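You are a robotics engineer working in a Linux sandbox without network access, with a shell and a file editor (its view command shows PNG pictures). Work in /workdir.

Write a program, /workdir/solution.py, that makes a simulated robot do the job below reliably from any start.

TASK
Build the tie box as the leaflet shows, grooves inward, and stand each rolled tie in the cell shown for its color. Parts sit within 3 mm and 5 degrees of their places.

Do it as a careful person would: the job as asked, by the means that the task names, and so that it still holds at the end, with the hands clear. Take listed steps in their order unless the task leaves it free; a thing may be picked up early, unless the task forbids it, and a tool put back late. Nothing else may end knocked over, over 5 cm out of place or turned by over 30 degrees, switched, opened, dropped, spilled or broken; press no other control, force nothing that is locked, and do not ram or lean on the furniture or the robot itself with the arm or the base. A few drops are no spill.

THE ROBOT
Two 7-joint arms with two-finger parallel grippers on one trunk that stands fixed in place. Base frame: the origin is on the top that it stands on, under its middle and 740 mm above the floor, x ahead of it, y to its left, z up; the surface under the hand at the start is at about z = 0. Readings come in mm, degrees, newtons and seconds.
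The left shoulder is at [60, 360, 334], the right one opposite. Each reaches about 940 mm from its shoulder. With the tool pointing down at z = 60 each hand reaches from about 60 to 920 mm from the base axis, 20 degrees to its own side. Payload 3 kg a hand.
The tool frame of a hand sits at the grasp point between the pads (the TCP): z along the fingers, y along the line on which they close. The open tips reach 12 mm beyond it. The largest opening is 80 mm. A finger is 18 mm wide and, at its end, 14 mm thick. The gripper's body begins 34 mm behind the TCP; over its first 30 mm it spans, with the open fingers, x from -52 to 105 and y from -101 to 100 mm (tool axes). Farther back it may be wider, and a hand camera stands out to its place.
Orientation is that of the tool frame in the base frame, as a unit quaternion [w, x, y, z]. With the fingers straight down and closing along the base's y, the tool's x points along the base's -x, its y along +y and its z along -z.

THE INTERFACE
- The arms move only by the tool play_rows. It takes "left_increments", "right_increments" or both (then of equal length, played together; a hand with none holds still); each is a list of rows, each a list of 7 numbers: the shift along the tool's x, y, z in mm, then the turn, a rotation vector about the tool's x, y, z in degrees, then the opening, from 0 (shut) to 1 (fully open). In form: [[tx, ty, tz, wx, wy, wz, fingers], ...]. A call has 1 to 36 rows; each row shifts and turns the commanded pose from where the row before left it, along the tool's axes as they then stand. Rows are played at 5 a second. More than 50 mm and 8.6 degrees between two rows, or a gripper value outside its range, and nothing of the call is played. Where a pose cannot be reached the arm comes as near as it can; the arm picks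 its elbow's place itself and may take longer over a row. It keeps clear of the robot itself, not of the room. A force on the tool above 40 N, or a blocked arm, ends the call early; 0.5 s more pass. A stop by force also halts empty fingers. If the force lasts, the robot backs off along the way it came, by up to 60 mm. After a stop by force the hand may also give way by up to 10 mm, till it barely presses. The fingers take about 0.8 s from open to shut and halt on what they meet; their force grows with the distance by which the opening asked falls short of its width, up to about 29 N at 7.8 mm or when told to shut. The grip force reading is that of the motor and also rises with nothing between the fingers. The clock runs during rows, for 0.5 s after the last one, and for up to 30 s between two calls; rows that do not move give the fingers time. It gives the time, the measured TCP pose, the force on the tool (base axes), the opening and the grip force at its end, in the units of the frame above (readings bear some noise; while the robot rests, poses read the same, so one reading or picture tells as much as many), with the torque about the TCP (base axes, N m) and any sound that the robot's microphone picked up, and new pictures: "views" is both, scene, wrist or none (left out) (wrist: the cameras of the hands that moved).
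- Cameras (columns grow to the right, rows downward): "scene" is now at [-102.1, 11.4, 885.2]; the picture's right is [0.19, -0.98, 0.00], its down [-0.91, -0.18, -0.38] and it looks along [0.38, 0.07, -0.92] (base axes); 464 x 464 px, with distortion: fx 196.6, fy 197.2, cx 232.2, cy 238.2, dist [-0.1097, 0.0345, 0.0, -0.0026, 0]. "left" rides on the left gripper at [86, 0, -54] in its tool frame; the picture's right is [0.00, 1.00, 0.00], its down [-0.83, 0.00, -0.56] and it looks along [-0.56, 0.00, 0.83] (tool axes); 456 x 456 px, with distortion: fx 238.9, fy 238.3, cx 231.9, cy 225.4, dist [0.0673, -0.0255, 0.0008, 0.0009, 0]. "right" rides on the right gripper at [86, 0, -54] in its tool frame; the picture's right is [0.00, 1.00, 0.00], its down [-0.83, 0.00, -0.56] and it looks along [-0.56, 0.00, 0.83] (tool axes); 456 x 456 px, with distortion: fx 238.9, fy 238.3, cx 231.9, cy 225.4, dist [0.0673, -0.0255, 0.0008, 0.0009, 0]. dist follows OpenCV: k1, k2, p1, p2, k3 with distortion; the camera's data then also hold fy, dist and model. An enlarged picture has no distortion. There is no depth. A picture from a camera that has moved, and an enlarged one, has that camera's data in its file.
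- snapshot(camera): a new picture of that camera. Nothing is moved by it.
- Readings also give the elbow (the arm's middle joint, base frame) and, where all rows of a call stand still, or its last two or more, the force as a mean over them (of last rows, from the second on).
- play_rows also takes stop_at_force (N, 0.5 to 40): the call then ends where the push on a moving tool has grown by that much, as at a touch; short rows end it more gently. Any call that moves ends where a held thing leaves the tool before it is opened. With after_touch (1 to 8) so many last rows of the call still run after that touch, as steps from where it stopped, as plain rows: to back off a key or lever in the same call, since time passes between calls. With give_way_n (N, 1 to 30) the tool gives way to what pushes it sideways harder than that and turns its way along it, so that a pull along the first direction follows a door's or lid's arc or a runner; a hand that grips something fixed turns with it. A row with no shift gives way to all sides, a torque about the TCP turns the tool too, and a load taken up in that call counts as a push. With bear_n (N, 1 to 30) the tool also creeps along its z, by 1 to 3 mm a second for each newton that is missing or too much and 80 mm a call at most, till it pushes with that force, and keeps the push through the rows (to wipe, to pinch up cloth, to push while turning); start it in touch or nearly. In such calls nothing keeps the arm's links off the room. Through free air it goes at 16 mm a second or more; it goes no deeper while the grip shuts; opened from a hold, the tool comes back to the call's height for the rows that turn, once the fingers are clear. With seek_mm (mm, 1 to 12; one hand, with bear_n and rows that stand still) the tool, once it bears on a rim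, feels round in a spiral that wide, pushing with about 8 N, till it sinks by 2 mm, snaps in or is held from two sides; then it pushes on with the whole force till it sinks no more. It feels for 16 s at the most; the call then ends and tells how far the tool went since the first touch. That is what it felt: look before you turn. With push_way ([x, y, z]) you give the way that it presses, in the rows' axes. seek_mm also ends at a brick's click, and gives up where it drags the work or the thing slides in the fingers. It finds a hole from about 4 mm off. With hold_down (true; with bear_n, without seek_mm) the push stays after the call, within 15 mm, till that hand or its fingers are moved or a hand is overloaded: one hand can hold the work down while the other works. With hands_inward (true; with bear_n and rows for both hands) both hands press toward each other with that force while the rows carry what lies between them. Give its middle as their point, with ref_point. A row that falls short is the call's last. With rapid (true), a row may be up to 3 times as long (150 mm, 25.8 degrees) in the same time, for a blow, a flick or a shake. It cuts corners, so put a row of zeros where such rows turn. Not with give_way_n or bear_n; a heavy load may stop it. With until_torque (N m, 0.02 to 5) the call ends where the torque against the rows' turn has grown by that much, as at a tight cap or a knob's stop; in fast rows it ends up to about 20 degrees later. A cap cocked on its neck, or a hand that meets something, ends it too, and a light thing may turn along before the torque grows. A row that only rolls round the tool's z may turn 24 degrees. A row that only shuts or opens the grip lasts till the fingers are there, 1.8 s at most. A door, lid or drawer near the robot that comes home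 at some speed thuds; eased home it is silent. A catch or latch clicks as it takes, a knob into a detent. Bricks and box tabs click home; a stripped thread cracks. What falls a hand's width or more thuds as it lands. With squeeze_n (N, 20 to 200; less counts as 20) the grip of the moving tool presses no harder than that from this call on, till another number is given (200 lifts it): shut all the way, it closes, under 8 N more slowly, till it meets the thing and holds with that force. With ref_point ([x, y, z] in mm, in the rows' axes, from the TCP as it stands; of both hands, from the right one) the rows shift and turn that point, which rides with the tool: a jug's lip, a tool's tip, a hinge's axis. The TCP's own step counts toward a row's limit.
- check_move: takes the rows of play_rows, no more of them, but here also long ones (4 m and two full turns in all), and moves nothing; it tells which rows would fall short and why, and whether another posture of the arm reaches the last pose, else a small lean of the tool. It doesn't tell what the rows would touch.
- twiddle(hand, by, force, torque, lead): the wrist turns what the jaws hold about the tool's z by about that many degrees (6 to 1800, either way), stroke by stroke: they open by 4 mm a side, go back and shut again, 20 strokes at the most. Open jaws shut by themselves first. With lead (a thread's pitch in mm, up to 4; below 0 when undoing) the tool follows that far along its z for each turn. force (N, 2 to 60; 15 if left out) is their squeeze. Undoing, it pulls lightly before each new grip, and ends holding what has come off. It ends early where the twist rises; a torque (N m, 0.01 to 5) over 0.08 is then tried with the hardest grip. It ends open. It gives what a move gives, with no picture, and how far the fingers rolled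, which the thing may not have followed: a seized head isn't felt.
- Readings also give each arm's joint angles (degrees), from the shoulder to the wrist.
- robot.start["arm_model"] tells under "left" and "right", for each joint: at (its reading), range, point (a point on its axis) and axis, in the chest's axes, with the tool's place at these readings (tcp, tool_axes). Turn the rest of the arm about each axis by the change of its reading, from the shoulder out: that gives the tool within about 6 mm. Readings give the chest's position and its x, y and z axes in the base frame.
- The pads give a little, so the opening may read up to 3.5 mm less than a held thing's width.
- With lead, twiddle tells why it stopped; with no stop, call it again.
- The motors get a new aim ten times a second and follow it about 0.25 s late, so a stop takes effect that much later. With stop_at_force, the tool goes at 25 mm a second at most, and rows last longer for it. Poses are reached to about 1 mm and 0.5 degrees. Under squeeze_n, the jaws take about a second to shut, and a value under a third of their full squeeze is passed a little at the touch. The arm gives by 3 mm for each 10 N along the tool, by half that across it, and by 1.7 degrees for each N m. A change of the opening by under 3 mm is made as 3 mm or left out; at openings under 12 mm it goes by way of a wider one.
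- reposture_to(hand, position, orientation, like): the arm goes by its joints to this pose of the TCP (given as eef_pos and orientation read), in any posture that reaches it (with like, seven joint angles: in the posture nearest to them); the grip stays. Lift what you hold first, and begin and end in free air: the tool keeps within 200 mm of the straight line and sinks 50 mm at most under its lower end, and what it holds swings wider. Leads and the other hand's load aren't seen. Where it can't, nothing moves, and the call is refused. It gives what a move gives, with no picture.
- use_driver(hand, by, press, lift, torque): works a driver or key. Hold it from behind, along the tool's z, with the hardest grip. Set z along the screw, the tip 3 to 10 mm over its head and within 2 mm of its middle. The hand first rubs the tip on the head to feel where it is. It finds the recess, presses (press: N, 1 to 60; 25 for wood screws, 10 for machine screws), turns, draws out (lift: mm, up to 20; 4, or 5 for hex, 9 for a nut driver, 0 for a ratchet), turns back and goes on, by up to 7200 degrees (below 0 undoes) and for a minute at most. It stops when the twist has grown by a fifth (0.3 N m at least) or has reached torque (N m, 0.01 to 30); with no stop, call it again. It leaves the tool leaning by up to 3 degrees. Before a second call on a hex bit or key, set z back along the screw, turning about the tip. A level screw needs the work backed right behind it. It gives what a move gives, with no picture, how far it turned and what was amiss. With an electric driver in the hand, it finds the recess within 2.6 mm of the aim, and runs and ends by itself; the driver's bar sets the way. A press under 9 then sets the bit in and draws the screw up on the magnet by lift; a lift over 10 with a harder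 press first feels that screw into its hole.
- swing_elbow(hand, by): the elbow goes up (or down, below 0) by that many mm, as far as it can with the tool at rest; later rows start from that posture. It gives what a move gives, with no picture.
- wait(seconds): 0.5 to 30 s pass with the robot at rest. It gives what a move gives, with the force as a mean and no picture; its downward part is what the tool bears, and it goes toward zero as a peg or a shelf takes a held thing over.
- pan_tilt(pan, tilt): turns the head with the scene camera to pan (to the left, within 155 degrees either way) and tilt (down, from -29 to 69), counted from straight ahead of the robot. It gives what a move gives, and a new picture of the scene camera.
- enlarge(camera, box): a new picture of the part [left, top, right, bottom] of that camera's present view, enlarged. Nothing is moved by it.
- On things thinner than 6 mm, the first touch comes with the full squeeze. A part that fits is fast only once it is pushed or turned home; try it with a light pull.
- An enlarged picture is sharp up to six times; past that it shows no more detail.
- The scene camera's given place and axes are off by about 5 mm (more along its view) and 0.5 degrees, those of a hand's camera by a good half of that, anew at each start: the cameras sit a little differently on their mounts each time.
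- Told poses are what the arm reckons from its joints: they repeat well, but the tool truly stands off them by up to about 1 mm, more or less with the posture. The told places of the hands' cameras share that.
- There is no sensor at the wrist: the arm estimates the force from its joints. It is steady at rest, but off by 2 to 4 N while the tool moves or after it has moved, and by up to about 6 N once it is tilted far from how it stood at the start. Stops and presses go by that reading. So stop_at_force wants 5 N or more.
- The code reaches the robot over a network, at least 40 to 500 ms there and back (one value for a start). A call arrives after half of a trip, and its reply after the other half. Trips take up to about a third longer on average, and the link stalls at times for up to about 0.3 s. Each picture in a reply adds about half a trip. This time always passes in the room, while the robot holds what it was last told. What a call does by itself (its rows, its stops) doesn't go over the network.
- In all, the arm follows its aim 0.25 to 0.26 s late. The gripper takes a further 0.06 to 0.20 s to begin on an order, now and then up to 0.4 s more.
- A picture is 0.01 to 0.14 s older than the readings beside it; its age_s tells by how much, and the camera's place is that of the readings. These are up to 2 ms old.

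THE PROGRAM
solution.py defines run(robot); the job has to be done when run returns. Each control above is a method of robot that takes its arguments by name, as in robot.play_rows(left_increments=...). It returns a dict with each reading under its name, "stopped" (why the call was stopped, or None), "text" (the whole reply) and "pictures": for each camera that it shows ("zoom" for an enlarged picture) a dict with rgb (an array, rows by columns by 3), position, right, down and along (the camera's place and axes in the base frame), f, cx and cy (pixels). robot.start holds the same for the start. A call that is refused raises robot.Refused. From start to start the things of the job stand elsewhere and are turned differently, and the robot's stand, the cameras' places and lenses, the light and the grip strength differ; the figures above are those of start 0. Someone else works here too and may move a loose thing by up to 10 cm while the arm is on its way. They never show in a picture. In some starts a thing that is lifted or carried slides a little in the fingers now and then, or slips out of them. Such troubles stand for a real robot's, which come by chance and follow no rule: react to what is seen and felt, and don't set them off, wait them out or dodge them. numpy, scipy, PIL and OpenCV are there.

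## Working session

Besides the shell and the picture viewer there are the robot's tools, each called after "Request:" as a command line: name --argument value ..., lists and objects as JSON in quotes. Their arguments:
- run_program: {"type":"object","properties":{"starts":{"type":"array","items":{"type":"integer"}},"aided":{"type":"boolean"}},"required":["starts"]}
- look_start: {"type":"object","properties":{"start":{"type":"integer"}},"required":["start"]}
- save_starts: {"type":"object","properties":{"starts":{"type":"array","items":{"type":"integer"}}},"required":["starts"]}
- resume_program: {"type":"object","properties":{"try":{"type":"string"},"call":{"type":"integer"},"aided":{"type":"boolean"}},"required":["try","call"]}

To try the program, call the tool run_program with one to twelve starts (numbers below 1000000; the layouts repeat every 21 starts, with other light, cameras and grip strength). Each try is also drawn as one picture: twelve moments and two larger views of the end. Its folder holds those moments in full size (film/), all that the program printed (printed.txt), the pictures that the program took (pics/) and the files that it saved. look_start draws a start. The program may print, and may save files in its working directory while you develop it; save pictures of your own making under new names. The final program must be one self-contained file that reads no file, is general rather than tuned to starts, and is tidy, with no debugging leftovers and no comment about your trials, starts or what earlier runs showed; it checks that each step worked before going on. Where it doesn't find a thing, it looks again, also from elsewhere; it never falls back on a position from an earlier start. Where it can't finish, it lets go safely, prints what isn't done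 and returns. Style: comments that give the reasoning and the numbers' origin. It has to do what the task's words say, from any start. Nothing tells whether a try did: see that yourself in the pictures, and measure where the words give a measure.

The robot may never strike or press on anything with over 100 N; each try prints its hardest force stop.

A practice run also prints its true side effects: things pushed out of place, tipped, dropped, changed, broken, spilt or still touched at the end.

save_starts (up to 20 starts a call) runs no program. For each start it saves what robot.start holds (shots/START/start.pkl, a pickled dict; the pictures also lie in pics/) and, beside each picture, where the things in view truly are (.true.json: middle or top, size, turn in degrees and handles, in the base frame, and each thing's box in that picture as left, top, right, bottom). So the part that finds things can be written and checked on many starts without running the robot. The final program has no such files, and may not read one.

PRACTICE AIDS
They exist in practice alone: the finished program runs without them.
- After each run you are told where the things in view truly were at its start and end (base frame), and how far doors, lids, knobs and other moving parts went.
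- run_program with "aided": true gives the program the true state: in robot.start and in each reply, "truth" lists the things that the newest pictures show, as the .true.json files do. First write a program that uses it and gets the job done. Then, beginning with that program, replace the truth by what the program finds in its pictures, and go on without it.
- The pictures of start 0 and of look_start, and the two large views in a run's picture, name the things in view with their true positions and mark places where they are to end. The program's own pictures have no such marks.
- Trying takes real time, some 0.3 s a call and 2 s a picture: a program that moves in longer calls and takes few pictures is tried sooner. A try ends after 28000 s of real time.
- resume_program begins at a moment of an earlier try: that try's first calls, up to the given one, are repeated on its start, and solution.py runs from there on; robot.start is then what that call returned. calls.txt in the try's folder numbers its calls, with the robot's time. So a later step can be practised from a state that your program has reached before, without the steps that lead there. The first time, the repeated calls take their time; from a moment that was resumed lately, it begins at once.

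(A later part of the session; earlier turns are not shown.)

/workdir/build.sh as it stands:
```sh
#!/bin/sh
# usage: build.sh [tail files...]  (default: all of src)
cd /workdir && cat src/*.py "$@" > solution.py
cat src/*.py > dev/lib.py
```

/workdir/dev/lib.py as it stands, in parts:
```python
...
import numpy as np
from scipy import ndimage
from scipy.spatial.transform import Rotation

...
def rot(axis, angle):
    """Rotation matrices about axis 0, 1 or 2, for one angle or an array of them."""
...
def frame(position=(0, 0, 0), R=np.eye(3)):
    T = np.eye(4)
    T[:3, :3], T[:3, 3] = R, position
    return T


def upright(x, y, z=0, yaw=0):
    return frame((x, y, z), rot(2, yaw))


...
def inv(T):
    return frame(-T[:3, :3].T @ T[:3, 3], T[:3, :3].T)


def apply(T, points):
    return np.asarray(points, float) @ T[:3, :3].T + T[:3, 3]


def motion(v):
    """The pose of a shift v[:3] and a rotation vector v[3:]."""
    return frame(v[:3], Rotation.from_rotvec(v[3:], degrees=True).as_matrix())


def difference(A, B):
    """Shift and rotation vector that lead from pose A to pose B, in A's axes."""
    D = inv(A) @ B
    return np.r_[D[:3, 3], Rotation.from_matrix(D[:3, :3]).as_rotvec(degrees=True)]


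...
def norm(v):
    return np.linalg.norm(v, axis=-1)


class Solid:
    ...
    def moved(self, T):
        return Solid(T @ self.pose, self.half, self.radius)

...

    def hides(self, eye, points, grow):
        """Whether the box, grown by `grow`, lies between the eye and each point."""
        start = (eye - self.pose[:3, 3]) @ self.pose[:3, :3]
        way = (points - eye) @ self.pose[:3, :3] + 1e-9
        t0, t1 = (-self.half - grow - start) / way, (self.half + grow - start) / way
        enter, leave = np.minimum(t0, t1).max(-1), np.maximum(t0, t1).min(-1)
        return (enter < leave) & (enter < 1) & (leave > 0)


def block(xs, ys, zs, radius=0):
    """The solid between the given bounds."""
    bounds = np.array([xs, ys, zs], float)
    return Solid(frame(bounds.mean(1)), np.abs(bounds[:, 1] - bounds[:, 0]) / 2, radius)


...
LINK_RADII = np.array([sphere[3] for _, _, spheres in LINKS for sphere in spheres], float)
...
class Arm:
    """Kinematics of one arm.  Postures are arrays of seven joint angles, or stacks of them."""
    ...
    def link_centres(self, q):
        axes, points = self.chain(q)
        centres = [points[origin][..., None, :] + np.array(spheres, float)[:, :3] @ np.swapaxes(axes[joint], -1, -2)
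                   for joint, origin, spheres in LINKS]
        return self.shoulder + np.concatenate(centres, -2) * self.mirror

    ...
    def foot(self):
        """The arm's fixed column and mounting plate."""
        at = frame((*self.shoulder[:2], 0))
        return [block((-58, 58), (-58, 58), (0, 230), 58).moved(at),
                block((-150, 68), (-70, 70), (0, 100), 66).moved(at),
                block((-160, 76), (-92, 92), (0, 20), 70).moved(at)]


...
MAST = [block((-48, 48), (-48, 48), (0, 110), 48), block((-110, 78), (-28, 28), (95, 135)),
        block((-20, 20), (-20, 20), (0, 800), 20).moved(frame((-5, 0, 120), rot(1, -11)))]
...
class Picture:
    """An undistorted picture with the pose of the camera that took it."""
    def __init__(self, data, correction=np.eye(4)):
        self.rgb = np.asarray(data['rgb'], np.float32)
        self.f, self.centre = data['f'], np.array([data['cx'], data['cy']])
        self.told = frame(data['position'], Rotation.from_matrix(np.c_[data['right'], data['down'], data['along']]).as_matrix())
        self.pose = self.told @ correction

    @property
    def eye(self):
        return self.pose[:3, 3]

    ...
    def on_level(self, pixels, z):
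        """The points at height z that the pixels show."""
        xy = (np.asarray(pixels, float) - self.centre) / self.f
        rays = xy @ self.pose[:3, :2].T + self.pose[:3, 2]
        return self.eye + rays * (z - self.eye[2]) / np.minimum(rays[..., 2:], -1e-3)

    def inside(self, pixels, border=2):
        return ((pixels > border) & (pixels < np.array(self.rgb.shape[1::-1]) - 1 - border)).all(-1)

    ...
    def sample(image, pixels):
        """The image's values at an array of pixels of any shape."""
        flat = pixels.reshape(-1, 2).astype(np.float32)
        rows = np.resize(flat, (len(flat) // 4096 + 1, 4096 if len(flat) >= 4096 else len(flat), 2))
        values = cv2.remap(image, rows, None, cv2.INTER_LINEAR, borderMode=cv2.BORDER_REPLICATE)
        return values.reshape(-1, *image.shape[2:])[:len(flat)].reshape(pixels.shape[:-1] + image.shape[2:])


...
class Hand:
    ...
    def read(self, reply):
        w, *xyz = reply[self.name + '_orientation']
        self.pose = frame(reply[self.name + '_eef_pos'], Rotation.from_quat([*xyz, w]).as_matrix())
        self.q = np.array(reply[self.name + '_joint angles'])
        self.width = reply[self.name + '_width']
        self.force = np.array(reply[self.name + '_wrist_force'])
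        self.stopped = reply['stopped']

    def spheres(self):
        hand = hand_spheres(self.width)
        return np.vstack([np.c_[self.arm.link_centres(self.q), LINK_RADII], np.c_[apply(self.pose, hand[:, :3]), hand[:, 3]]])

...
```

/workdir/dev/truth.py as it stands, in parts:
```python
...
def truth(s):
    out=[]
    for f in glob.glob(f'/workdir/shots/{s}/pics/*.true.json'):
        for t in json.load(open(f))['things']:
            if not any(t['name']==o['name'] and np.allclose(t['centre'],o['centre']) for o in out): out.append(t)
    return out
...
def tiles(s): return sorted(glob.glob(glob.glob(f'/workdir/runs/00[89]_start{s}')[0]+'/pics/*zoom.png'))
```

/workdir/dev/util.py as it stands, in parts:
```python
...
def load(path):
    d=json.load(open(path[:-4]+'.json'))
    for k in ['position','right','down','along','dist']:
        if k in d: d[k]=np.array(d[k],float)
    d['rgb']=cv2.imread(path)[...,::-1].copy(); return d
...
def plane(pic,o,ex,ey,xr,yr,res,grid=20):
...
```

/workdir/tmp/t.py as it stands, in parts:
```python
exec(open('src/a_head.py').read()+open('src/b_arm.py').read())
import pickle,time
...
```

View /workdir/tmp/m.png

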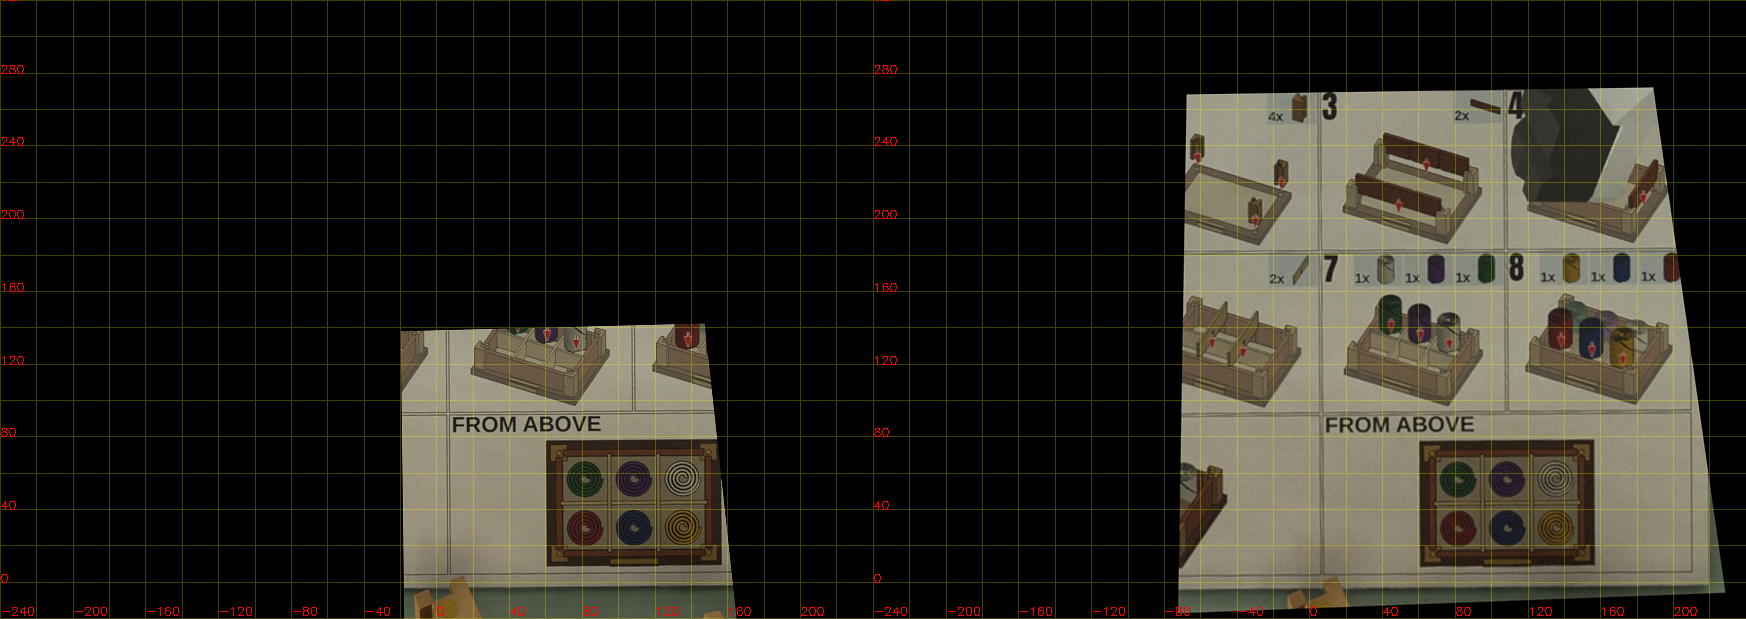

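```bash
cd /workdir && python - <<'E'
import re
s=open('src/a_head.py').read()
old=s[s.index('    def hides(self'):s.index('def block(')]
new='''    def hides(self, eye, points, grow):
        """Whether the solid, grown by `grow`, lies between the eye and each point.  Round ones count as octagons."""
        axes, half = self.pose[:3, :3], self.half + grow
        if self.radius:
            axes = np.c_[axes, axes[:, :2] @ [[1, 1], [1, -1]] / 2 ** .5]
            half = np.r_[half, [(self.half[:2].sum() - 2 * self.radius) / 2 ** .5 + self.radius + grow] * 2]
        start, way = ((eye - self.pose[:3, 3]) @ axes)[:, None], axes.T @ (points - eye).T + 1e-9
        t0, t1 = (-half[:, None] - start) / way, (half[:, None] - start) / way
        enter, leave = np.minimum(t0, t1).max(0), np.maximum(t0, t1).min(0)
        return (enter < leave) & (enter < 1) & (leave > 0)


'''
open('src/a_head.py','w').write(s.replace(old,new).replace("from scipy import ndimage\n","from scipy.optimize import least_squares, linear_sum_assignment\n"))
E
cat > src/d_things.py <<'E'


# ---------------------------------------------------------------------------------------------- the things

def loop(points):
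    """The edges of a closed polygon."""
    points = np.asarray(points, float)
    return np.stack([points, np.roll(points, -1, 0)], 1)


def prism(outline, axis, low, high):
    """The edges of an outline that is drawn out along an axis."""
    ends = [np.insert(np.array(outline, float), axis, at, 1) for at in (low, high)]
    return np.vstack([loop(ends[0]), loop(ends[1]), np.stack(ends, 1)])


def rectangle(half_x, half_y, notches=(), depth=0):
    """A rectangle round the origin, with notches 6 mm wide in its +y side."""
    cuts = [(x + dx, half_y - dy) for x in sorted(notches, reverse=True) for dx, dy in ((3, 0), (3, depth), (-3, depth), (-3, 0))]
    return np.array([(-half_x, -half_y), (half_x, -half_y), (half_x, half_y), *cuts, (-half_x, half_y)], float)


def flat(outline, z):
    return loop(np.insert(np.array(outline, float), 2, z, 1))


def circle(radius, count=24):
    return radius * rot(2, np.arange(count) * 360 / count)[:, :2, 0]


def lattice(xs, ys, zs):
    return np.array(list(itertools.product(xs, ys, zs)), float)


class Shape:
    """What a kind of thing looks like, in its own frame: z up from the middle of its foot.

    hull: the solids that a hand must avoid.  blocks: finer ones that tell which of its own edges are hidden.
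    marks: (colour, weight, points); points in it should show its colour, those round it (weight < 0) should not.
    """

    def __init__(self, hull, edges, marks=(), blocks=None, turns=(0,)):
        self.hull, self.edges, self.marks, self.blocks, self.turns = hull, edges, marks, blocks or hull, turns
        self.half = hull[0].half
        self.height = 2 * self.half[2]
        self.size = norm(edges[..., :2]).max()


def board(length, thickness, height, colour, edges):
    along = np.linspace(-length / 2 + 5, length / 2 - 5, 12)
    marks = [(colour, 1, lattice(along, [0], [height - 4])), (colour, -.3, lattice([-length / 2 - 12, length / 2 + 12], [0], [height - 4]))]
    return Shape([block((-length / 2, length / 2), (-thickness / 2, thickness / 2), (0, height))], edges, marks)


def wall(length, grooves):
    return board(length, 9, 50, 'red wood', prism(rectangle(length / 2, 4.5, grooves, 3), 2, 0, 50))


def divider(length, slots, way):
    """Its slots reach half way through, from the top (way 1) or from below (way -1)."""
    return board(length, 5, 46, 'pale wood', prism(rectangle(length / 2, 23, slots, 23) * (1, way) + (0, 23), 1, -2.5, 2.5))


def cylinder(radius, height, marks):
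    return Shape([block((-radius, radius), (-radius, radius), (0, height), radius)],
                 np.vstack([flat(circle(radius), 0), flat(circle(radius), height)]), marks)


def core(radius, zs):
    return np.array([(x, y, z) for x, y in [(0, 0), *circle(radius, 8)] for z in zs])


def ring(outline, zs):
    return np.array([(x, y, z) for x, y in outline for z in zs])


# The kit's sizes, measured in close pictures.  Every groove, slot and socket is 1 mm wider than what goes into it.
FLOOR = 12                   # top of the base
PEG = np.array([108.5, 73])  # the pegs stand at the four mirror images of this point; the walls run between them
PITCH = 71                   # from one cell to the next
PEGS = lattice((-1, 1), (-1, 1), [0])[:, :2] * PEG
PLATE = (0, -87)             # the brass plate marks the front

POST = Shape(
    [block((-12, 12), (-12, 12), (0, 60))],
    prism([(-12, -12), (12, -12), (12, -5), (6, -5), (6, 5), (12, 5), (12, 12), (5, 12), (5, 6), (-5, 6), (-5, 12), (-12, 12)], 2, 0, 60),
    [('post', 1, core(7, (6, 30, 54))), ('post', -.7, ring(circle(28, 12), (6, 54)))],
    [block(xs, ys, (0, 60)) for xs, ys in (((-12, 6), (-12, 6)), ((-12, 12), (-12, -5)), ((-12, -5), (-12, 12)), ((5, 12), (5, 12)))])
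BOARDS = {'long wall': wall(204, (-PITCH / 2, PITCH / 2)), 'short wall': wall(133, (0,)),
          'long divider': divider(213, (-PITCH / 2, PITCH / 2), 1), 'cross divider': divider(142, (0,), -1)}
TIES = {colour: cylinder(26, 75, [(colour, 1, core(18, (10, 40, 70))), (colour, -.7, ring(circle(40, 12), (10, 70)))])
        for colour in ('red', 'blue', 'yellow', 'green', 'purple', 'white')}
BASE = Shape(
    [block((-126.5, 126.5), (-91, 91), (0, FLOOR))] + [block((x - 4, x + 4), (y - 4, y + 4), (0, 32)) for x, y in PEGS],
    np.vstack([flat(rectangle(126.5, 91), FLOOR), flat(rectangle(104, 68.5), FLOOR)] + [flat(rectangle(3, 3) + peg, 32) for peg in PEGS]),
    [('dark wood', .5, np.vstack([lattice(range(-90, 91, 12), (-76, 76), [FLOOR]), lattice((-119, -112, 112, 119), range(-56, 57, 12), [FLOOR])])),
     ('felt', .5, lattice(range(-96, 97, 16), range(-60, 61, 15), [FLOOR])),
     ('dark wood', -.5, np.vstack([lattice(range(-120, 121, 12), (-104, -58, 58, 104), [FLOOR]), lattice((-140, -94, 94, 140), range(-56, 57, 12), [FLOOR])]))],
    turns=range(-180, 0, 4))

# The rack holds the boards side by side, 36 mm apart and 8 mm over the table.
RACKED = [(name, upright(0, 36 * (i - 3), 8)) for i, name in enumerate(
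    ['cross divider'] * 2 + ['short wall'] * 2 + ['long divider'] + ['long wall'] * 2)]
RACK = Shape([block((-42, 42), (-131, 131), (0, 22))], np.vstack([apply(T, BOARDS[name].edges) for name, T in RACKED]),
             [(colour, weight / 7, apply(T, points)) for name, T in RACKED for colour, weight, points in BOARDS[name].marks],
             [BOARDS[name].hull[0].moved(T) for name, T in RACKED] + [block((-42, 42), (-131, 131), (0, 22))], range(-180, 180, 4))

# The leaflet is an A3 sheet that leans back by 30 degrees; SHEET leads from its frame to that of its face.
SHEET = frame((0, 0, 1), rot(0, 60))
LEAFLET = Shape(
    [block((-213, 213), (0, 300), (-6, 0)).moved(SHEET), block((-213, 213), (0, 300), (-6, 0)).moved(upright(0, 300, 0, 180) @ SHEET)],
    apply(SHEET, np.vstack([flat(rectangle(212, 149) + (0, 149), 0), flat(rectangle(48, 34.5) + (102, 45), 0)])),
    [('white', 1, apply(SHEET, lattice((-200, -170, -30, 0, 30, 170, 200), (10, 40, 70), [0]))),
     ('white', -.6, lattice(range(-200, 201, 25), [-14], [0])), ('white', -.4, apply(SHEET, lattice((-228, 228), (10, 40, 70), [0])))],
    turns=range(-130, -49, 4))
PLAN = SHEET @ frame((102, 45, 0))    # the view from above, drawn at a scale of 0.38
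PLAN_SCALE = 0.38

# The spray can is no part of the job, but it is tall and as yellow as one of the ties.
CAN = cylinder(28, 210, [('yellow', 1, core(14, (15, 45, 75, 105))), ('yellow', -.7, ring(circle(48, 12), (15, 75)))])


class Thing:
    def __init__(self, name, shape, pose):
        self.name, self.shape, self.pose = name, shape, pose

    @property
    def solids(self):
        return [solid.moved(self.pose) for solid in self.shape.hull]

    def corners(self, margin=0):
        """The corners of a box round it, with a margin at the sides."""
        points = self.shape.edges.reshape(-1, 3)
        return apply(self.pose, lattice(*np.c_[points.min(0) - (margin, margin, 0), points.max(0) + (margin, margin, 0)]))
E
cat > src/e_vision.py <<'E'


# ---------------------------------------------------------------------------------------------- finding things by colour

# Colours as measured against the table top, which takes out each camera's cast and exposure:
# log(red / green), log(blue / green), the tolerance of these two, and the range of log(brightness).
COLOURS = {
    'table': (0, 0, .09, -1, .7), 'red': (1.15, .2, .42, -2, .5), 'blue': (-.25, .75, .3, -2, .5),
    'yellow': (.33, -.95, .3, -1.2, .8), 'green': (-.6, -.3, .27, -2, .2), 'purple': (.52, .8, .27, -2, .5),
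    'white': (.12, .1, .08, -.25, 1.2), 'felt': (.17, .02, .08, -.3, .6), 'post': (.38, -.36, .16, -1.3, .6),
    'dark wood': (.44, -.14, .17, -1.5, -.2), 'red wood': (.75, -.35, .24, -2.2, .1), 'pale wood': (.27, -.25, .13, -.9, .7)}
CELL = 4    # of the grid on which things are searched; it covers the table
GRID = np.stack(np.meshgrid(np.arange(-140, 760, CELL), np.arange(-820, 900, CELL), indexing='ij'), -1).astype(float)


def tints(picture):
    """The picture in the terms of COLOURS."""
    log = np.log(cv2.GaussianBlur(picture.rgb, (0, 0), 1) + 3)
    tint = np.dstack([log[..., 0] - log[..., 1], log[..., 2] - log[..., 1], log.mean(-1)])
    pale_green = norm(tint[..., :2] - (-.14, -.16)) < .13
    return tint - (np.median(tint[pale_green], 0) if pale_green.mean() > .02 else (-.12, -.17, np.median(tint[..., 2])))


def likeness(tint, colour):
    red, blue, tolerance, dark, bright = COLOURS[colour]
    lit = np.clip(np.minimum(tint[..., 2] - dark, bright - tint[..., 2]) / .15 + .5, 0, 1)
    return (np.clip(2.5 - 1.5 * norm(tint[..., :2] - (red, blue)) / tolerance, 0, 1) * lit).astype(np.float32)


def covered(picture, points, solids, grow):
    """Which points are hidden in the picture by the robot or by one of the solids."""
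    rays = points - picture.eye
    hidden = np.zeros(len(points), bool)
    for solid in solids:
        hidden |= solid.hides(picture.eye, points, grow)
    for solid, margin in picture.screens:
        hidden |= solid.hides(picture.eye, points, margin)
    centres, lengths = picture.spheres[:, :3] - picture.eye, norm(rays)[:, None]
    along = np.clip(rays / lengths @ centres.T, 0, lengths)
    misses = norm(centres) ** 2 - 2 * along * (rays / lengths @ centres.T) + along ** 2
    return hidden | (misses < picture.spheres[:, 3] ** 2).any(1)


class Evidence:
    """Where on the table some pictures show which colour, leaving out the robot and the things already explained."""

    def __init__(self, pictures):
        self.pictures, self.tints = pictures, [tints(picture) for picture in pictures]
        pixels = lattice(*[np.arange(1.5, len(pictures[0].rgb) + 8, 4)] * 2, [0])[:, 1::-1]
        self.grounds = [picture.on_level(pixels, 0) for picture in pictures]
        self.hidden = [covered(picture, ground, [], 0) for picture, ground in zip(pictures, self.grounds)]

    def explain(self, solids):
        for picture, ground, hidden in zip(self.pictures, self.grounds, self.hidden):
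            for solid in solids:
                hidden |= solid.hides(picture.eye, ground, 4)

    def level(self, colour, z):
        """How much each cell of the grid, at height z, looks like the colour, and whether it is seen at all."""
        total = np.zeros(GRID.shape, np.float32)
        for picture, tint, hidden in zip(self.pictures, self.tints, self.hidden):
            side = round(len(hidden) ** .5)
            seen = cv2.resize(1 - hidden.reshape(side, side).astype(np.float32), None, fx=4, fy=4)[:len(tint), :len(tint)]
            corner = np.r_[GRID[0, 0], z] - picture.eye
            rays = picture.pose[:3, :3].T @ np.c_[(0, CELL, 0), (CELL, 0, 0), corner]
            lens = np.array([[picture.f, 0, picture.centre[0]], [0, picture.f, picture.centre[1]], [0, 0, 1]])
            warped = cv2.warpPerspective(np.dstack([likeness(tint, colour) * seen, seen]), lens @ rays, GRID.shape[1::-1],
                                         flags=cv2.INTER_LINEAR | cv2.WARP_INVERSE_MAP)
            total += warped * ((GRID - GRID[0, 0]) @ picture.pose[:2, 2] + corner @ picture.pose[:3, 2] > 0)[..., None]
        return total[..., 0] / np.maximum(total[..., 1], 1), np.minimum(total[..., 1], 1)

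    def best(self, shape, allowed=True, rest=np.eye(4), turns=None):
        """The score (1 at best) and the pose of the best match.  What is not seen counts a little for it."""
        layers = {}
        for colour, weight, points in shape.marks:
            for x, y, z in apply(rest, points):
                layers.setdefault((colour, round(z / 2) * 2), []).append((x, y, weight / len(points)))
        maps = {key: self.level(*key) for key in layers}
        maps = {key: like + .3 * (1 - seen) for key, (like, seen) in maps.items()}
        half = int(max(norm(np.array(points)[:, :2]).max() for points in layers.values()) / CELL) + 1
        found = []
        for turn in turns or shape.turns:
            score = 0
            for key, points in layers.items():
                kernel = np.zeros((2 * half + 1,) * 2, np.float32)
                cells = np.round(np.array(points)[:, :2] @ rot(2, turn)[:2, :2].T / CELL).astype(int) + half
                np.add.at(kernel, tuple(cells.T), np.array(points)[:, 2])
                score = score + cv2.filter2D(maps[key], -1, kernel, borderType=cv2.BORDER_REPLICATE)
            score = np.where(allowed, cv2.GaussianBlur(score, (3, 3), 0), -1)
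            at = np.unravel_index(score.argmax(), score.shape)
            found.append((float(score[at]), upright(*GRID[at], 0, turn) @ rest))
        return max(found, key=lambda match: match[0])


# ---------------------------------------------------------------------------------------------- measuring things by edges

def gradients(picture):
    """The colour gradients along the picture's columns and rows, and the least one that stands for an edge."""
    if picture.gradients is None:
        smooth = cv2.GaussianBlur(picture.rgb, (0, 0), .9)
        du, dv = (cv2.Sobel(smooth, -1, *order, scale=1 / 8) for order in ((1, 0), (0, 1)))
        grain = np.percentile(np.hypot(norm(du), norm(dv)), 30)
        picture.gradients = du, dv, 1.5 * grain + .008 * smooth.mean(-1)
    return picture.gradients


def visible_edges(picture, shape, pose, solids, spacing):
    """Points about `spacing` pixels apart on those edges that the picture should show, and their directions."""
    edges, eye = shape.edges, apply(inv(pose), picture.eye)
    if shape.hull[0].radius:    # a cylinder also has two lines of outline
        sides = shape.half[0] * np.array([-eye[1], eye[0]]) / norm(eye[:2]) * [[1], [-1]]
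        edges = np.vstack([edges, [[(x, y, 0), (x, y, shape.height)] for x, y in sides]])
    ends = picture.pixels(apply(pose, edges))
    counts = np.clip(norm(ends[:, 1] - ends[:, 0]) / spacing, 0, 200).round().astype(int)
    index = np.repeat(np.arange(len(edges)), counts)
    share = np.concatenate([(np.arange(count) + .5) / max(count, 1) for count in counts])
    ways = edges[index, 1] - edges[index, 0]
    points = edges[index, 0] + share[:, None] * ways
    placed = apply(pose, points)
    keep = picture.inside(picture.pixels(placed), 4) & ((placed - picture.eye) @ picture.pose[:3, 2] > 15)
    for solid in shape.blocks:
        keep &= ~solid.hides(eye, points, -2.5 if solid.radius else -.3)
    keep[keep] = ~covered(picture, placed[keep], solids, .7)
    return points[keep], ways[keep] / norm(ways[keep])[:, None]


def normals_of(picture, pose, points, ways):
    pixels = picture.pixels(apply(pose, points))
    along = picture.pixels(apply(pose, points + ways)) - pixels
    return pixels, along[:, ::-1] * (-1, 1) / (norm(along)[:, None] + 1e-9)


def search(picture, shape, pose, ranges, solids):
    """Tries a grid of shifts and turns within `ranges`, then finer ones, for the pose whose edges lie best on
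    the picture's.  Returns the length of edge that agrees, in pixels, and that pose."""
    du, dv, floor = gradients(picture)
    uu, vv, uv = (du * du).sum(-1), (dv * dv).sum(-1), (du * dv).sum(-1)
    # Edges as vectors of twice their angle, so that they can be blurred; strong ones count no more than clear ones.
    field = np.dstack([uu - vv, 2 * uv]) / (uu + vv + (2.5 * floor) ** 2)[..., None]
    pixel = norm(apply(pose, (0, 0, shape.height / 2)) - picture.eye) / picture.f
    levers = np.r_[1, 1, 1, np.radians([max(shape.size, shape.height) * .7] * 2 + [shape.size * .7])]
    spans = np.array(ranges) * levers
    while True:
        step = max(spans.max() / (5 if (spans > 0).sum() < 4 else 3), .8 * pixel)
        points, ways = visible_edges(picture, shape, pose, solids, max(5, step / pixel))
        if len(points) < 6:
            return 0, pose
        moves = np.array(list(itertools.product(*[np.linspace(-s, s, 2 * int(np.ceil(s / step)) + 1) for s in spans]))) / levers
        turns = pose[:3, :3] @ Rotation.from_rotvec(moves[:, 3:], degrees=True).as_matrix()
        pixels = picture.pixels(points @ np.swapaxes(turns, 1, 2) + apply(pose, moves[:, None, :3]))
        x, y = normals_of(picture, pose, points, ways)[1].T
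        blurred = cv2.GaussianBlur(field, (0, 0), max(.6 * step / pixel, .6))
        scores = (picture.sample(blurred, pixels) * np.c_[x * x - y * y, 2 * x * y]).sum((1, 2))
        pose = pose @ motion(moves[scores.argmax()])
        if step <= 1.5 * pixel:
            return 5 * scores.max(), pose
        spans = np.minimum(spans, 1.5 * step)


def match_edges(picture, shape, pose, solids, reach):
    """For points on the model's edges, the nearest edge in the picture within `reach` pixels across them.

    Returns the points that have one, the normals, the edges' places along these, and how many points were tried.
    """
    points, ways = visible_edges(picture, shape, pose, solids, 4)
    if not len(points):
        return points, np.zeros((0, 2)), np.zeros(0), 0
    pixels, normals = normals_of(picture, pose, points, ways)
    du, dv, floor = gradients(picture)
    steps = np.arange(-reach - .5, reach + .6, .5)
    probes = pixels[:, None, None] + normals[:, None, None] * steps[:, None, None] + (normals[:, ::-1] * (-1, 1))[:, None, None] * [[-1.5], [0], [1.5]]
    across = norm((picture.sample(du, probes) * normals[:, 0, None, None, None] + picture.sample(dv, probes) * normals[:, 1, None, None, None]).mean(2))
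    across /= picture.sample(floor, pixels)[:, None]
    before, here, after = across[:, :-2], across[:, 1:-1], across[:, 2:]
    merit = np.where((here > before) & (here >= after) & (here > 1.3), np.sqrt(here) * np.exp(-(steps[1:-1] / reach) ** 2), 0)
    rows, best = np.arange(len(points)), merit.argmax(1)
    before, here, after = before[rows, best], here[rows, best], after[rows, best]
    offsets = steps[1:-1][best] + .25 * (before - after) / np.minimum(before - 2 * here + after, -1e-6)
    found = merit.max(1) > 0
    return points[found], normals[found], ((pixels * normals).sum(1) + offsets)[found], len(points)


def misfit(picture, pose, matches):
    points, normals, places, _ = matches
    return (picture.pixels(apply(pose, points)) * normals).sum(1) - places


def fit(pictures, shape, pose, spread, solids, prior=None):
    """Refines a nearly right pose.  `spread` tells how far it may be off `prior` along and about its own axes.

    Returns the pose, the share of its visible edges that lie on edges of the pictures, and their length in pixels.
    """
    prior, spread = pose if prior is None else prior, np.maximum(spread, 1e-3)
    for reach in 4, 3, 2:
        matches = [match_edges(picture, shape, pose, solids, reach) for picture in pictures]
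        for _ in range(3):
            errors = np.array([np.concatenate([misfit(picture, pose @ motion(v), m) for picture, m in zip(pictures, matches)])
                               for v in np.vstack([np.zeros(6), .01 * np.eye(6)])])
            J, weights = (errors[1:] - errors[0]) / .01, 1 / (1 + (errors[0] / (.25 * reach)) ** 2)
            pose = pose @ motion(np.linalg.solve(J * weights @ J.T + np.diag(spread ** -2.),
                                                 difference(pose, prior) / spread ** 2 - J * weights @ errors[0]))
    agreeing = (np.abs(errors[0]) < 1.2).sum()
    return pose, agreeing / max(sum(m[3] for m in matches), 1), 4 * agreeing
E
python - <<'E'
s=open('/workdir/src/c_hand.py').read()
s=s.replace("""        self.pose = self.told @ correction

    @property""","""        self.pose = self.told @ correction
        self.gradients = None
        self.spheres, self.screens = np.zeros((0, 4)), []    # what of the robot was in view

    @property""")
s=s.replace("""        flat = pixels.reshape(-1, 2).astype(np.float32)
        rows = np.resize(flat, (len(flat) // 4096 + 1, 4096 if len(flat) >= 4096 else len(flat), 2))
        values = cv2.remap(image, rows, None, cv2.INTER_LINEAR, borderMode=cv2.BORDER_REPLICATE)
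        return values.reshape(-1, *image.shape[2:])[:len(flat)].reshape(pixels.shape[:-1] + image.shape[2:])""",
"""        count = pixels.size // 2
        rows = np.resize(pixels.astype(np.float32), (count // 1024 + 1, 1024, 2))    # remap takes no longer rows
        values = cv2.remap(image, rows, None, cv2.INTER_LINEAR, borderMode=cv2.BORDER_REPLICATE)
        return values.reshape(-1, *image.shape[2:])[:count].reshape(pixels.shape[:-1] + image.shape[2:])""")
open('/workdir/src/c_hand.py','w').write(s)
E
./build.sh
cat > dev/draw.py <<'E'
from lib import *
def draw(p,things,scale=2,solids=None,labels=None):
    im=cv2.resize(np.clip(p.rgb[...,::-1]*1.3,0,255).astype(np.uint8),None,fx=scale,fy=scale,interpolation=cv2.INTER_CUBIC)
    for i,t in enumerate(things):
        others=[s for o in things if o is not t for s in o.solids] if solids is None else solids
        pts,_=visible_edges(p,t.shape,t.pose,others,3)
        for u,v in (p.pixels(apply(t.pose,pts))+.5)*scale-.5: cv2.circle(im,(int(round(u)),int(round(v))),0 if scale<2 else 1,(255,255,0),-1)
        if len(pts) and labels:
            u,v=p.pixels(t.pose[:3,3])*scale; cv2.putText(im,labels[i],(int(u),int(v)+10),0,.45,(0,255,255),1)
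    return im
def grid(ims,cols,out='/workdir/tmp/m.png'):
    h=max(i.shape[0] for i in ims); w=max(i.shape[1] for i in ims)
    ims=[np.pad(i,((0,h-i.shape[0]),(0,w-i.shape[1]),(0,0))) for i in ims]
    while len(ims)%cols: ims.append(0*ims[0])
    cv2.imwrite(out,np.vstack([np.hstack(ims[i:i+cols]) for i in range(0,len(ims),cols)]))
E
cat > tmp/det.py <<'E'
import sys,time; sys.path.insert(0,'dev')
from util import *; from truth import *; from draw import *
def scene(s):
    st=start(s); arms=[Arm(n,st) for n in ('left','right')]
    q=np.array([-3.4,-34,-2.2,139.7,-1.3,74.2,-4.9])
    ps=[Picture(load(f)) for f in tiles(s)]
    for p in ps:
        p.spheres=np.vstack([np.c_[a.link_centres(q),LINK_RADII+8] for a in arms])
        p.screens=[(b,6) for b in MAST+arms[0].foot()+arms[1].foot()]
    return ps
if __name__=='__main__':
  ims=[]
  for s in map(int,sys.argv[1:]):
    t0=time.time()
    ps=scene(s); ev=Evidence(ps); things=[]; out=[]; tr=truth(s)
    like,seen=ev.level('table',0); g=cv2.blur(like,(9,9))>.8
    ys=GRID[0,:,1][g.sum(0)>25]; xs=GRID[:,0,0][g.sum(1)>25]
    on=(GRID[...,0]>xs[0])&(GRID[...,0]<xs[-1])&(GRID[...,1]>ys[0])&(GRID[...,1]<ys[-1])
    out.append(f'x{xs[0]:.0f}..{xs[-1]:.0f} y{ys[0]:.0f}..{ys[-1]:.0f}')
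    for name,shape in [('leaf',LEAFLET),('base',BASE),('rack',RACK),('can',CAN)]+list(TIES.items())+[('post',POST)]*5:
        al=on&(GRID[...,0]>xs[-1]-90) if name=='can' else on
        sc,T=ev.best(shape,al)
        key={'rack':'short wall'}.get(name,name)
        c=[np.hypot(*(np.array(t['centre'][:2])-apply(T,(0,0,0))[:2])) for t in tr if key in t['name']]
        out.append(f'{name[:3]} {sc:.2f}'+(f'({min(c):.0f})' if c else ''))
        if sc>.45:
            th=Thing(name,shape,T); things.append(th); ev.explain([b.moved(T) for b in shape.blocks])
    print(s,*out,f'{time.time()-t0:.0f}s')
    ims+=[draw(p,things,1) for p in ps[::-1]]
  grid(ims[:12],3)
E
python tmp/det.py $(seq 0 19)
```

```text
0 x-76..736 y-536..864 lea 0.99 bas 0.96(16) rac 0.78(10) can 0.45 red 0.83(12) blu 0.81(8) yel 0.78(6) gre 0.77(8) pur 0.80 whi 0.84 pos 0.90(9) pos 0.78(17) pos 0.75(15) pos 0.63(18) pos 0.32(745) 3s
1 x-76..732 y-584..804 lea 1.00 bas 0.96(11) rac 0.59(8) can 0.43 red 0.82(9) blu 0.83(11) yel 0.75(7) gre 0.66(11) pur 0.81 whi 0.85 pos 0.88(8) pos 0.85(6) pos 0.85(6) pos 0.75(12) pos 0.30(871) 3s
2 x-76..736 y-484..896 lea 0.99 bas 0.96(9) rac 0.77(10) can 0.44 red 0.85(5) blu 0.80(8) yel 0.83(8) gre 0.82(5) pur 0.84 whi 0.84 pos 0.86(8) pos 0.83(5) pos 0.83(5) pos 0.79(4) pos 0.39(779) 3s
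3 x-72..724 y-480..896 lea 0.99 bas 0.96(9) rac 0.51(1) can 0.44 red 0.85(10) blu 0.80(9) yel 0.80(4) gre 0.80(8) pur 0.87 whi 0.83 pos 0.87(9) pos 0.83(5) pos 0.76(3) pos 0.70(5) pos 0.43(825) 3s
4 x-72..712 y-484..876 lea 1.00 bas 0.95(4) rac 0.68(18) can 0.44 red 0.84(2) blu 0.83(4) yel 0.81(7) gre 0.79(3) pur 0.90 whi 0.83 pos 0.91(3) pos 0.88(1) pos 0.81(2) pos 0.78(2) pos 0.35(746) 3s
5 x-72..732 y-792..588 lea 1.00 bas 0.96(8) rac 0.89(4) can 0.31 red 0.84(6) blu 0.84(8) yel 0.45(532) gre 0.80(2) pur 0.91(4) whi 0.38 pos 0.84(7) pos 0.82(6) pos 0.59(11) pos 0.28(844) pos 0.28(844) 3s
6 x-68..736 y-500..876 lea 0.99 bas 0.96(14) rac 0.64(14) can 0.49 red 0.84(14) blu 0.85(14) yel 0.76(9) gre 0.79(18) pur 0.82 whi 0.84 pos 0.87(13) pos 0.87(14) pos 0.85(12) pos 0.83(11) pos 0.42(741) 3s
7 x-120..672 y-424..896 lea 1.00 bas 0.83(7) rac 0.38(5) can 0.48 red 0.85(8) blu 0.83(8) yel 0.82(11) gre 0.74(17) pur 0.85 whi 0.87 pos 0.90(5) pos 0.88(8) pos 0.88(9) pos 0.82(4) pos 0.45(421) 3s
8 x-76..724 y-592..784 lea 1.00 bas 0.96(5) rac 0.94(7) can 0.50 red 0.87(8) blu 0.84(4) yel 0.78(7) gre 0.74(0) pur 0.84 whi 0.84 pos 0.86(4) pos 0.86(9) pos 0.78(4) pos 0.75(8) pos 0.29(781) 3s
9 x-76..712 y-680..688 lea 1.00 bas 0.95(2) rac 0.86(12) can 0.39 red 0.84(11) blu 0.84(4) yel 0.79(2) gre 0.77(3) pur 0.89(4) whi 0.84 pos 0.85(6) pos 0.81(5) pos 0.69(3) pos 0.32(809) pos 0.32(809) 3s
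10 x-72..728 y-476..896 lea 1.00 bas 0.95(12) rac 0.87(14) can 0.44 red 0.84(11) blu 0.89(11) yel 0.80(12) gre 0.79(11) pur 0.86 whi 0.84 pos 0.89(9) pos 0.81(10) pos 0.81(11) pos 0.67(13) pos 0.36(748) 3s
11 x-84..708 y-488..872 lea 0.99 bas 0.95(8) rac 0.69(20) can 0.44 red 0.84(13) blu 0.86(9) yel 0.78(17) gre 0.77(12) pur 0.82(12) whi 0.84 pos 0.89(10) pos 0.87(8) pos 0.81(8) pos 0.39(786) pos 0.39(786) 3s
12 x-64..740 y-604..776 lea 1.00 bas 0.96(17) rac 0.89(15) can 0.46 red 0.85(20) blu 0.83(11) yel 0.80(15) gre 0.76(12) pur 0.83 whi 0.85 pos 0.86(13) pos 0.86(14) pos 0.84(13) pos 0.81(17) pos 0.29(815) 3s
13 x-76..724 y-580..792 lea 0.93 bas 0.97(3) rac 0.75(5) can 0.46 red 0.86(7) blu 0.84(5) yel 0.75(2) gre 0.79(6) pur 0.78 whi 0.79 pos 0.92(7) pos 0.86(6) pos 0.84(9) pos 0.81(8) pos 0.29(7) 3s
14 x-140..668 y-480..896 lea 1.00 bas 0.96(5) rac 0.62(6) can 0.48 red 0.95(4) blu 0.89(1) yel 0.78(4) gre 0.83(2) pur 0.84 whi 0.85 pos 0.89(2) pos 0.84(4) pos 0.83(5) pos 0.38(11) pos 0.38(11) 3s
15 x-80..724 y-480..896 lea 0.99 bas 0.96(8) rac 0.57(10) can 0.52 red 0.85(7) blu 0.83(6) yel 0.79(4) gre 0.75(4) pur 0.83(6) whi 0.87 pos 0.91(4) pos 0.89(5) pos 0.84(6) pos 0.79(7) pos 0.39(725) 3s
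16 x-140..676 y-432..896 lea 0.87 bas 0.78(7) rac 0.69(4) can 0.50 red 0.86(8) blu 0.84(5) yel 0.83(1) gre 0.79(10) pur 0.93 whi 0.94 pos 0.90(3) pos 0.88(6) pos 0.83(8) pos 0.82(8) pos 0.27(3) 3s
17 x-92..712 y-572..804 lea 1.00 bas 0.95(18) rac 0.84(16) can 0.45 red 0.86(21) blu 0.82(17) yel 0.79(25) gre 0.25(43) pur 0.85 whi 0.85 pos 0.87(15) pos 0.85(18) pos 0.84(17) pos 0.84(19) pos 0.32(792) 3s
18 x-80..720 y-472..896 lea 1.00 bas 0.96(12) rac 0.64(10) can 0.47 red 0.86(14) blu 0.80(13) yel 0.82(11) gre 0.75(15) pur 0.85 whi 0.90 pos 0.86(11) pos 0.86(12) pos 0.85(13) pos 0.83(9) pos 0.27(761) 3s
19 x-80..716 y-484..896 lea 1.00 bas 0.96(4) rac 0.75(6) can 0.47 red 0.86(1) blu 0.78(5) yel 0.81(3) gre 0.81(9) pur 0.88 whi 0.86 pos 0.85(9) pos 0.84(2) pos 0.78(7) pos 0.50(6) pos 0.35(858) 3s
```

```bash
cd /workdir && sed -i 's/if sc>.45:/if sc>.5 or name in ("can","rack"):/' tmp/det.py && python tmp/det.py 5 7 16 19 >/dev/null
```

```text
(no output)
```

View /workdir/tmp/m.png

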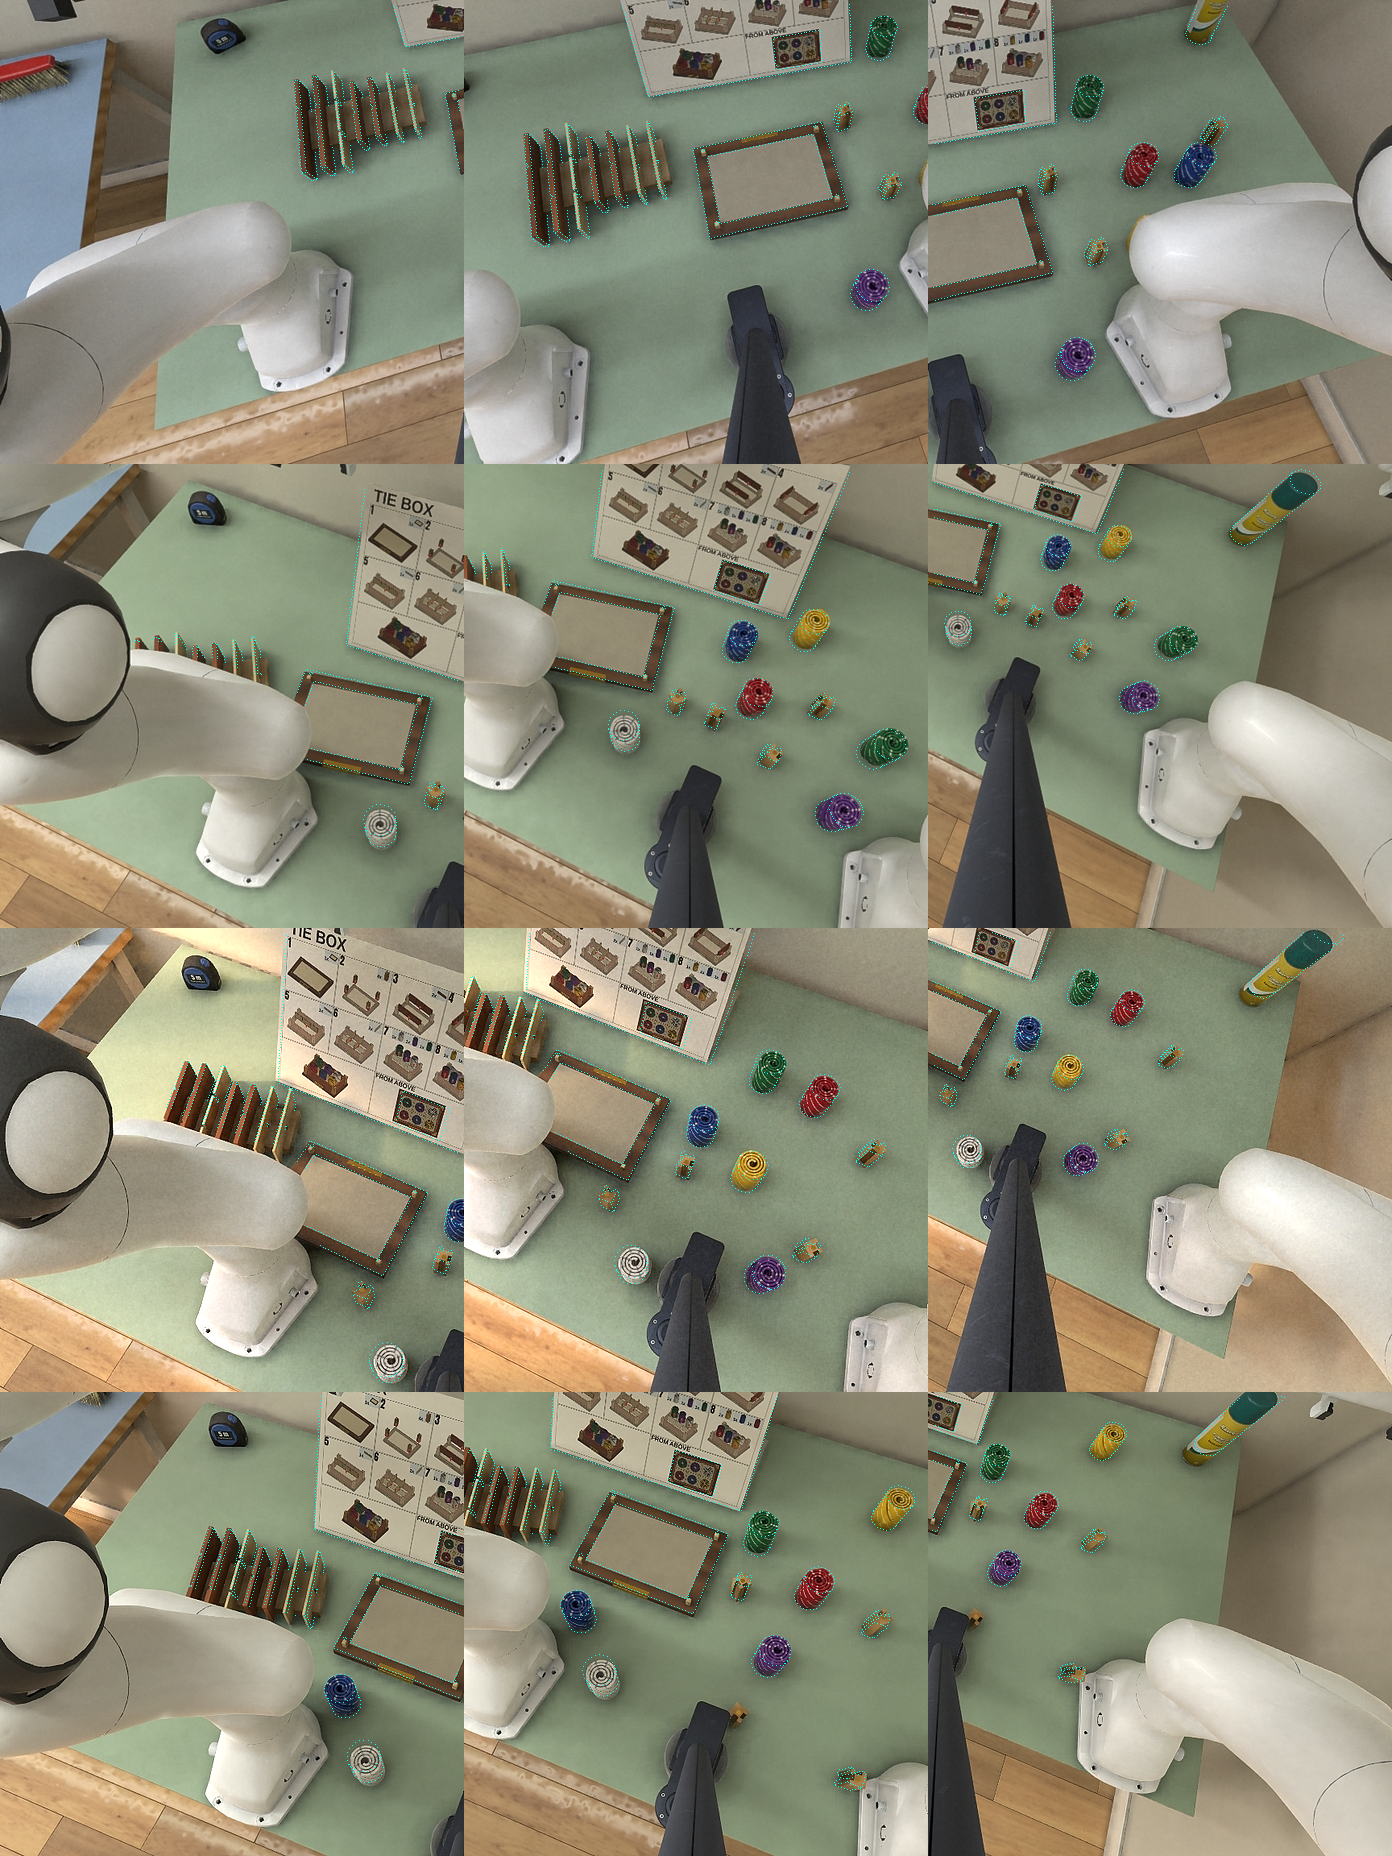

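```bash
cd /workdir && python - <<'E'
s=open('src/d_things.py').read()
s=s.replace("""[('yellow', 1, core(14, (15, 45, 75, 105))), ('yellow', -.7, ring(circle(48, 12), (15, 75)))])""","""[('yellow', .7, core(14, (15, 55, 95, 135))), ('teal', .6, core(14, (185,))),
                         ('yellow', -.3, ring(circle(48, 12), (15, 95)))])""")
open('src/d_things.py','w').write(s)
s=open('src/e_vision.py').read()
s=s.replace("'pale wood': (.27, -.25, .13, -.9, .7)}","'pale wood': (.27, -.25, .13, -.9, .7),\n    'teal': (-.7, .05, .3, -2, 0)}")
open('src/e_vision.py','w').write(s)
E
./build.sh; cat > tmp/lay.py <<'E'
import sys,time; sys.path.insert(0,'dev'); sys.path.insert(0,'tmp')
from det import *
L={}; ims=[]
for s in range(20):
    ps=scene(s); ev=Evidence(ps); tr=truth(s); F=[]
    like,seen=ev.level('table',0); g=cv2.blur(like,(9,9))>.8
    ys=GRID[0,:,1][g.sum(0)>25]; xs=GRID[:,0,0][g.sum(1)>25]
    on=(GRID[...,0]>xs[0])&(GRID[...,0]<xs[-1])&(GRID[...,1]>ys[0])&(GRID[...,1]<ys[-1])
    for name,shape in [('leaflet',LEAFLET),('base',BASE),('rack',RACK),('can',CAN)]+list(TIES.items())+[('post',POST)]*4:
        sc,T=ev.best(shape,on)
        if name in('leaflet','base'):
            sol=[]
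            _,T=search(ps[1],shape,T,(8,8,0,0,0,4),sol); T,sup,n=fit(ps,shape,T,(9,9,0,0,0,5),sol)
        if name=='can': print(s,'can',round(sc,2),T[:2,3],'table',xs[-1],ys[0],end=' ')
        if sc>.49 or name in('rack',): F.append((name,T)); ev.explain([b.moved(T) for b in shape.blocks])
    tb=[t for t in tr if 'base' in t['name']][0]
    d=np.array(tb['centre'][:2])-dict(F)['base'][:2,3]; D=upright(*d)
    out=[(n,D@T) for n,T in F if n in('leaflet','can')]+[('base',upright(*tb['centre'][:2],0,tb['yaw']))]
    sw=[t for t in tr if t['name']=='long divider'][0]; R=upright(*sw['centre'][:2],0,sw['yaw'])@upright(0,-36)
    out.append(('rack',R))
    for c in TIES:
        t=[t for t in tr if t['name']==c+' silk tie']
        if t: out.append((c,upright(*t[0]['centre'][:2])))
        elif c in dict(F): out.append((c,D@dict(F)[c]))
        else: print('missing',c,end=' ')
    posts=[upright(*t['centre'][:2],0,t['yaw']) for t in tr if 'post' in t['name']]
    out+=[('post',T) for T in posts]; print(len(posts),'posts', {(round(t['yaw']-sw['yaw'])%360) for t in tr if 'wall' in t['name']})
    L[s]=dict(things=out,right=ys[0]+d[1],back=xs[-1]+d[0])
    if s in (0,2,4,7,14,16):
        im=plane(load(tiles(s)[0]),(0,0,-740),(0,-1,0),(1,0,0),(300,900),(-300,100),1,50); ims.append(im)
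pickle.dump(L,open('dev/layouts.pkl','wb')); grid(ims,3)
E
python tmp/lay.py
```

```text
0 can 0.76 [ 624. -436.] table 736.0 -536.0 4 posts {0}
1 can 0.9 [ 632. -488.] table 732.0 -584.0 4 posts {0}
2 can 0.64 [ 612. -388.] table 736.0 -484.0 4 posts {0}
3 can 0.97 [ 624. -388.] table 724.0 -480.0 4 posts {0}
4 can 0.97 [ 620. -388.] table 712.0 -484.0 4 posts {0}
5 can 0.49 [ 628. -692.] table 732.0 -792.0 missing white 3 posts {0}
6 can 0.99 [ 636. -404.] table 736.0 -500.0 4 posts {0}
7 can 0.98 [ 568. -332.] table 672.0 -424.0 4 posts {0}
8 can 0.59 [ 632. -504.] table 724.0 -592.0 4 posts {0}
9 can 0.5 [ 256. -316.] table 712.0 -680.0 3 posts {0}
10 can 0.53 [ 636. -388.] table 728.0 -476.0 4 posts {0}
11 can 0.9 [ 612. -396.] table 708.0 -488.0 3 posts {0}
12 can 0.79 [ 628. -500.] table 740.0 -604.0 4 posts {0}
13 can 0.84 [ 608. -480.] table 724.0 -580.0 4 posts {0}
14 can 0.99 [ 568. -384.] table 668.0 -480.0 4 posts {0}
15 can 0.99 [ 628. -384.] table 724.0 -480.0 4 posts {0}
16 can 1.0 [ 584. -340.] table 676.0 -432.0 4 posts {0}
17 can 0.93 [ 600. -480.] table 712.0 -572.0 4 posts {0}
18 can 0.98 [ 620. -380.] table 720.0 -472.0 4 posts {0}
19 can 0.98 [ 624. -392.] table 716.0 -484.0 4 posts {0}
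```

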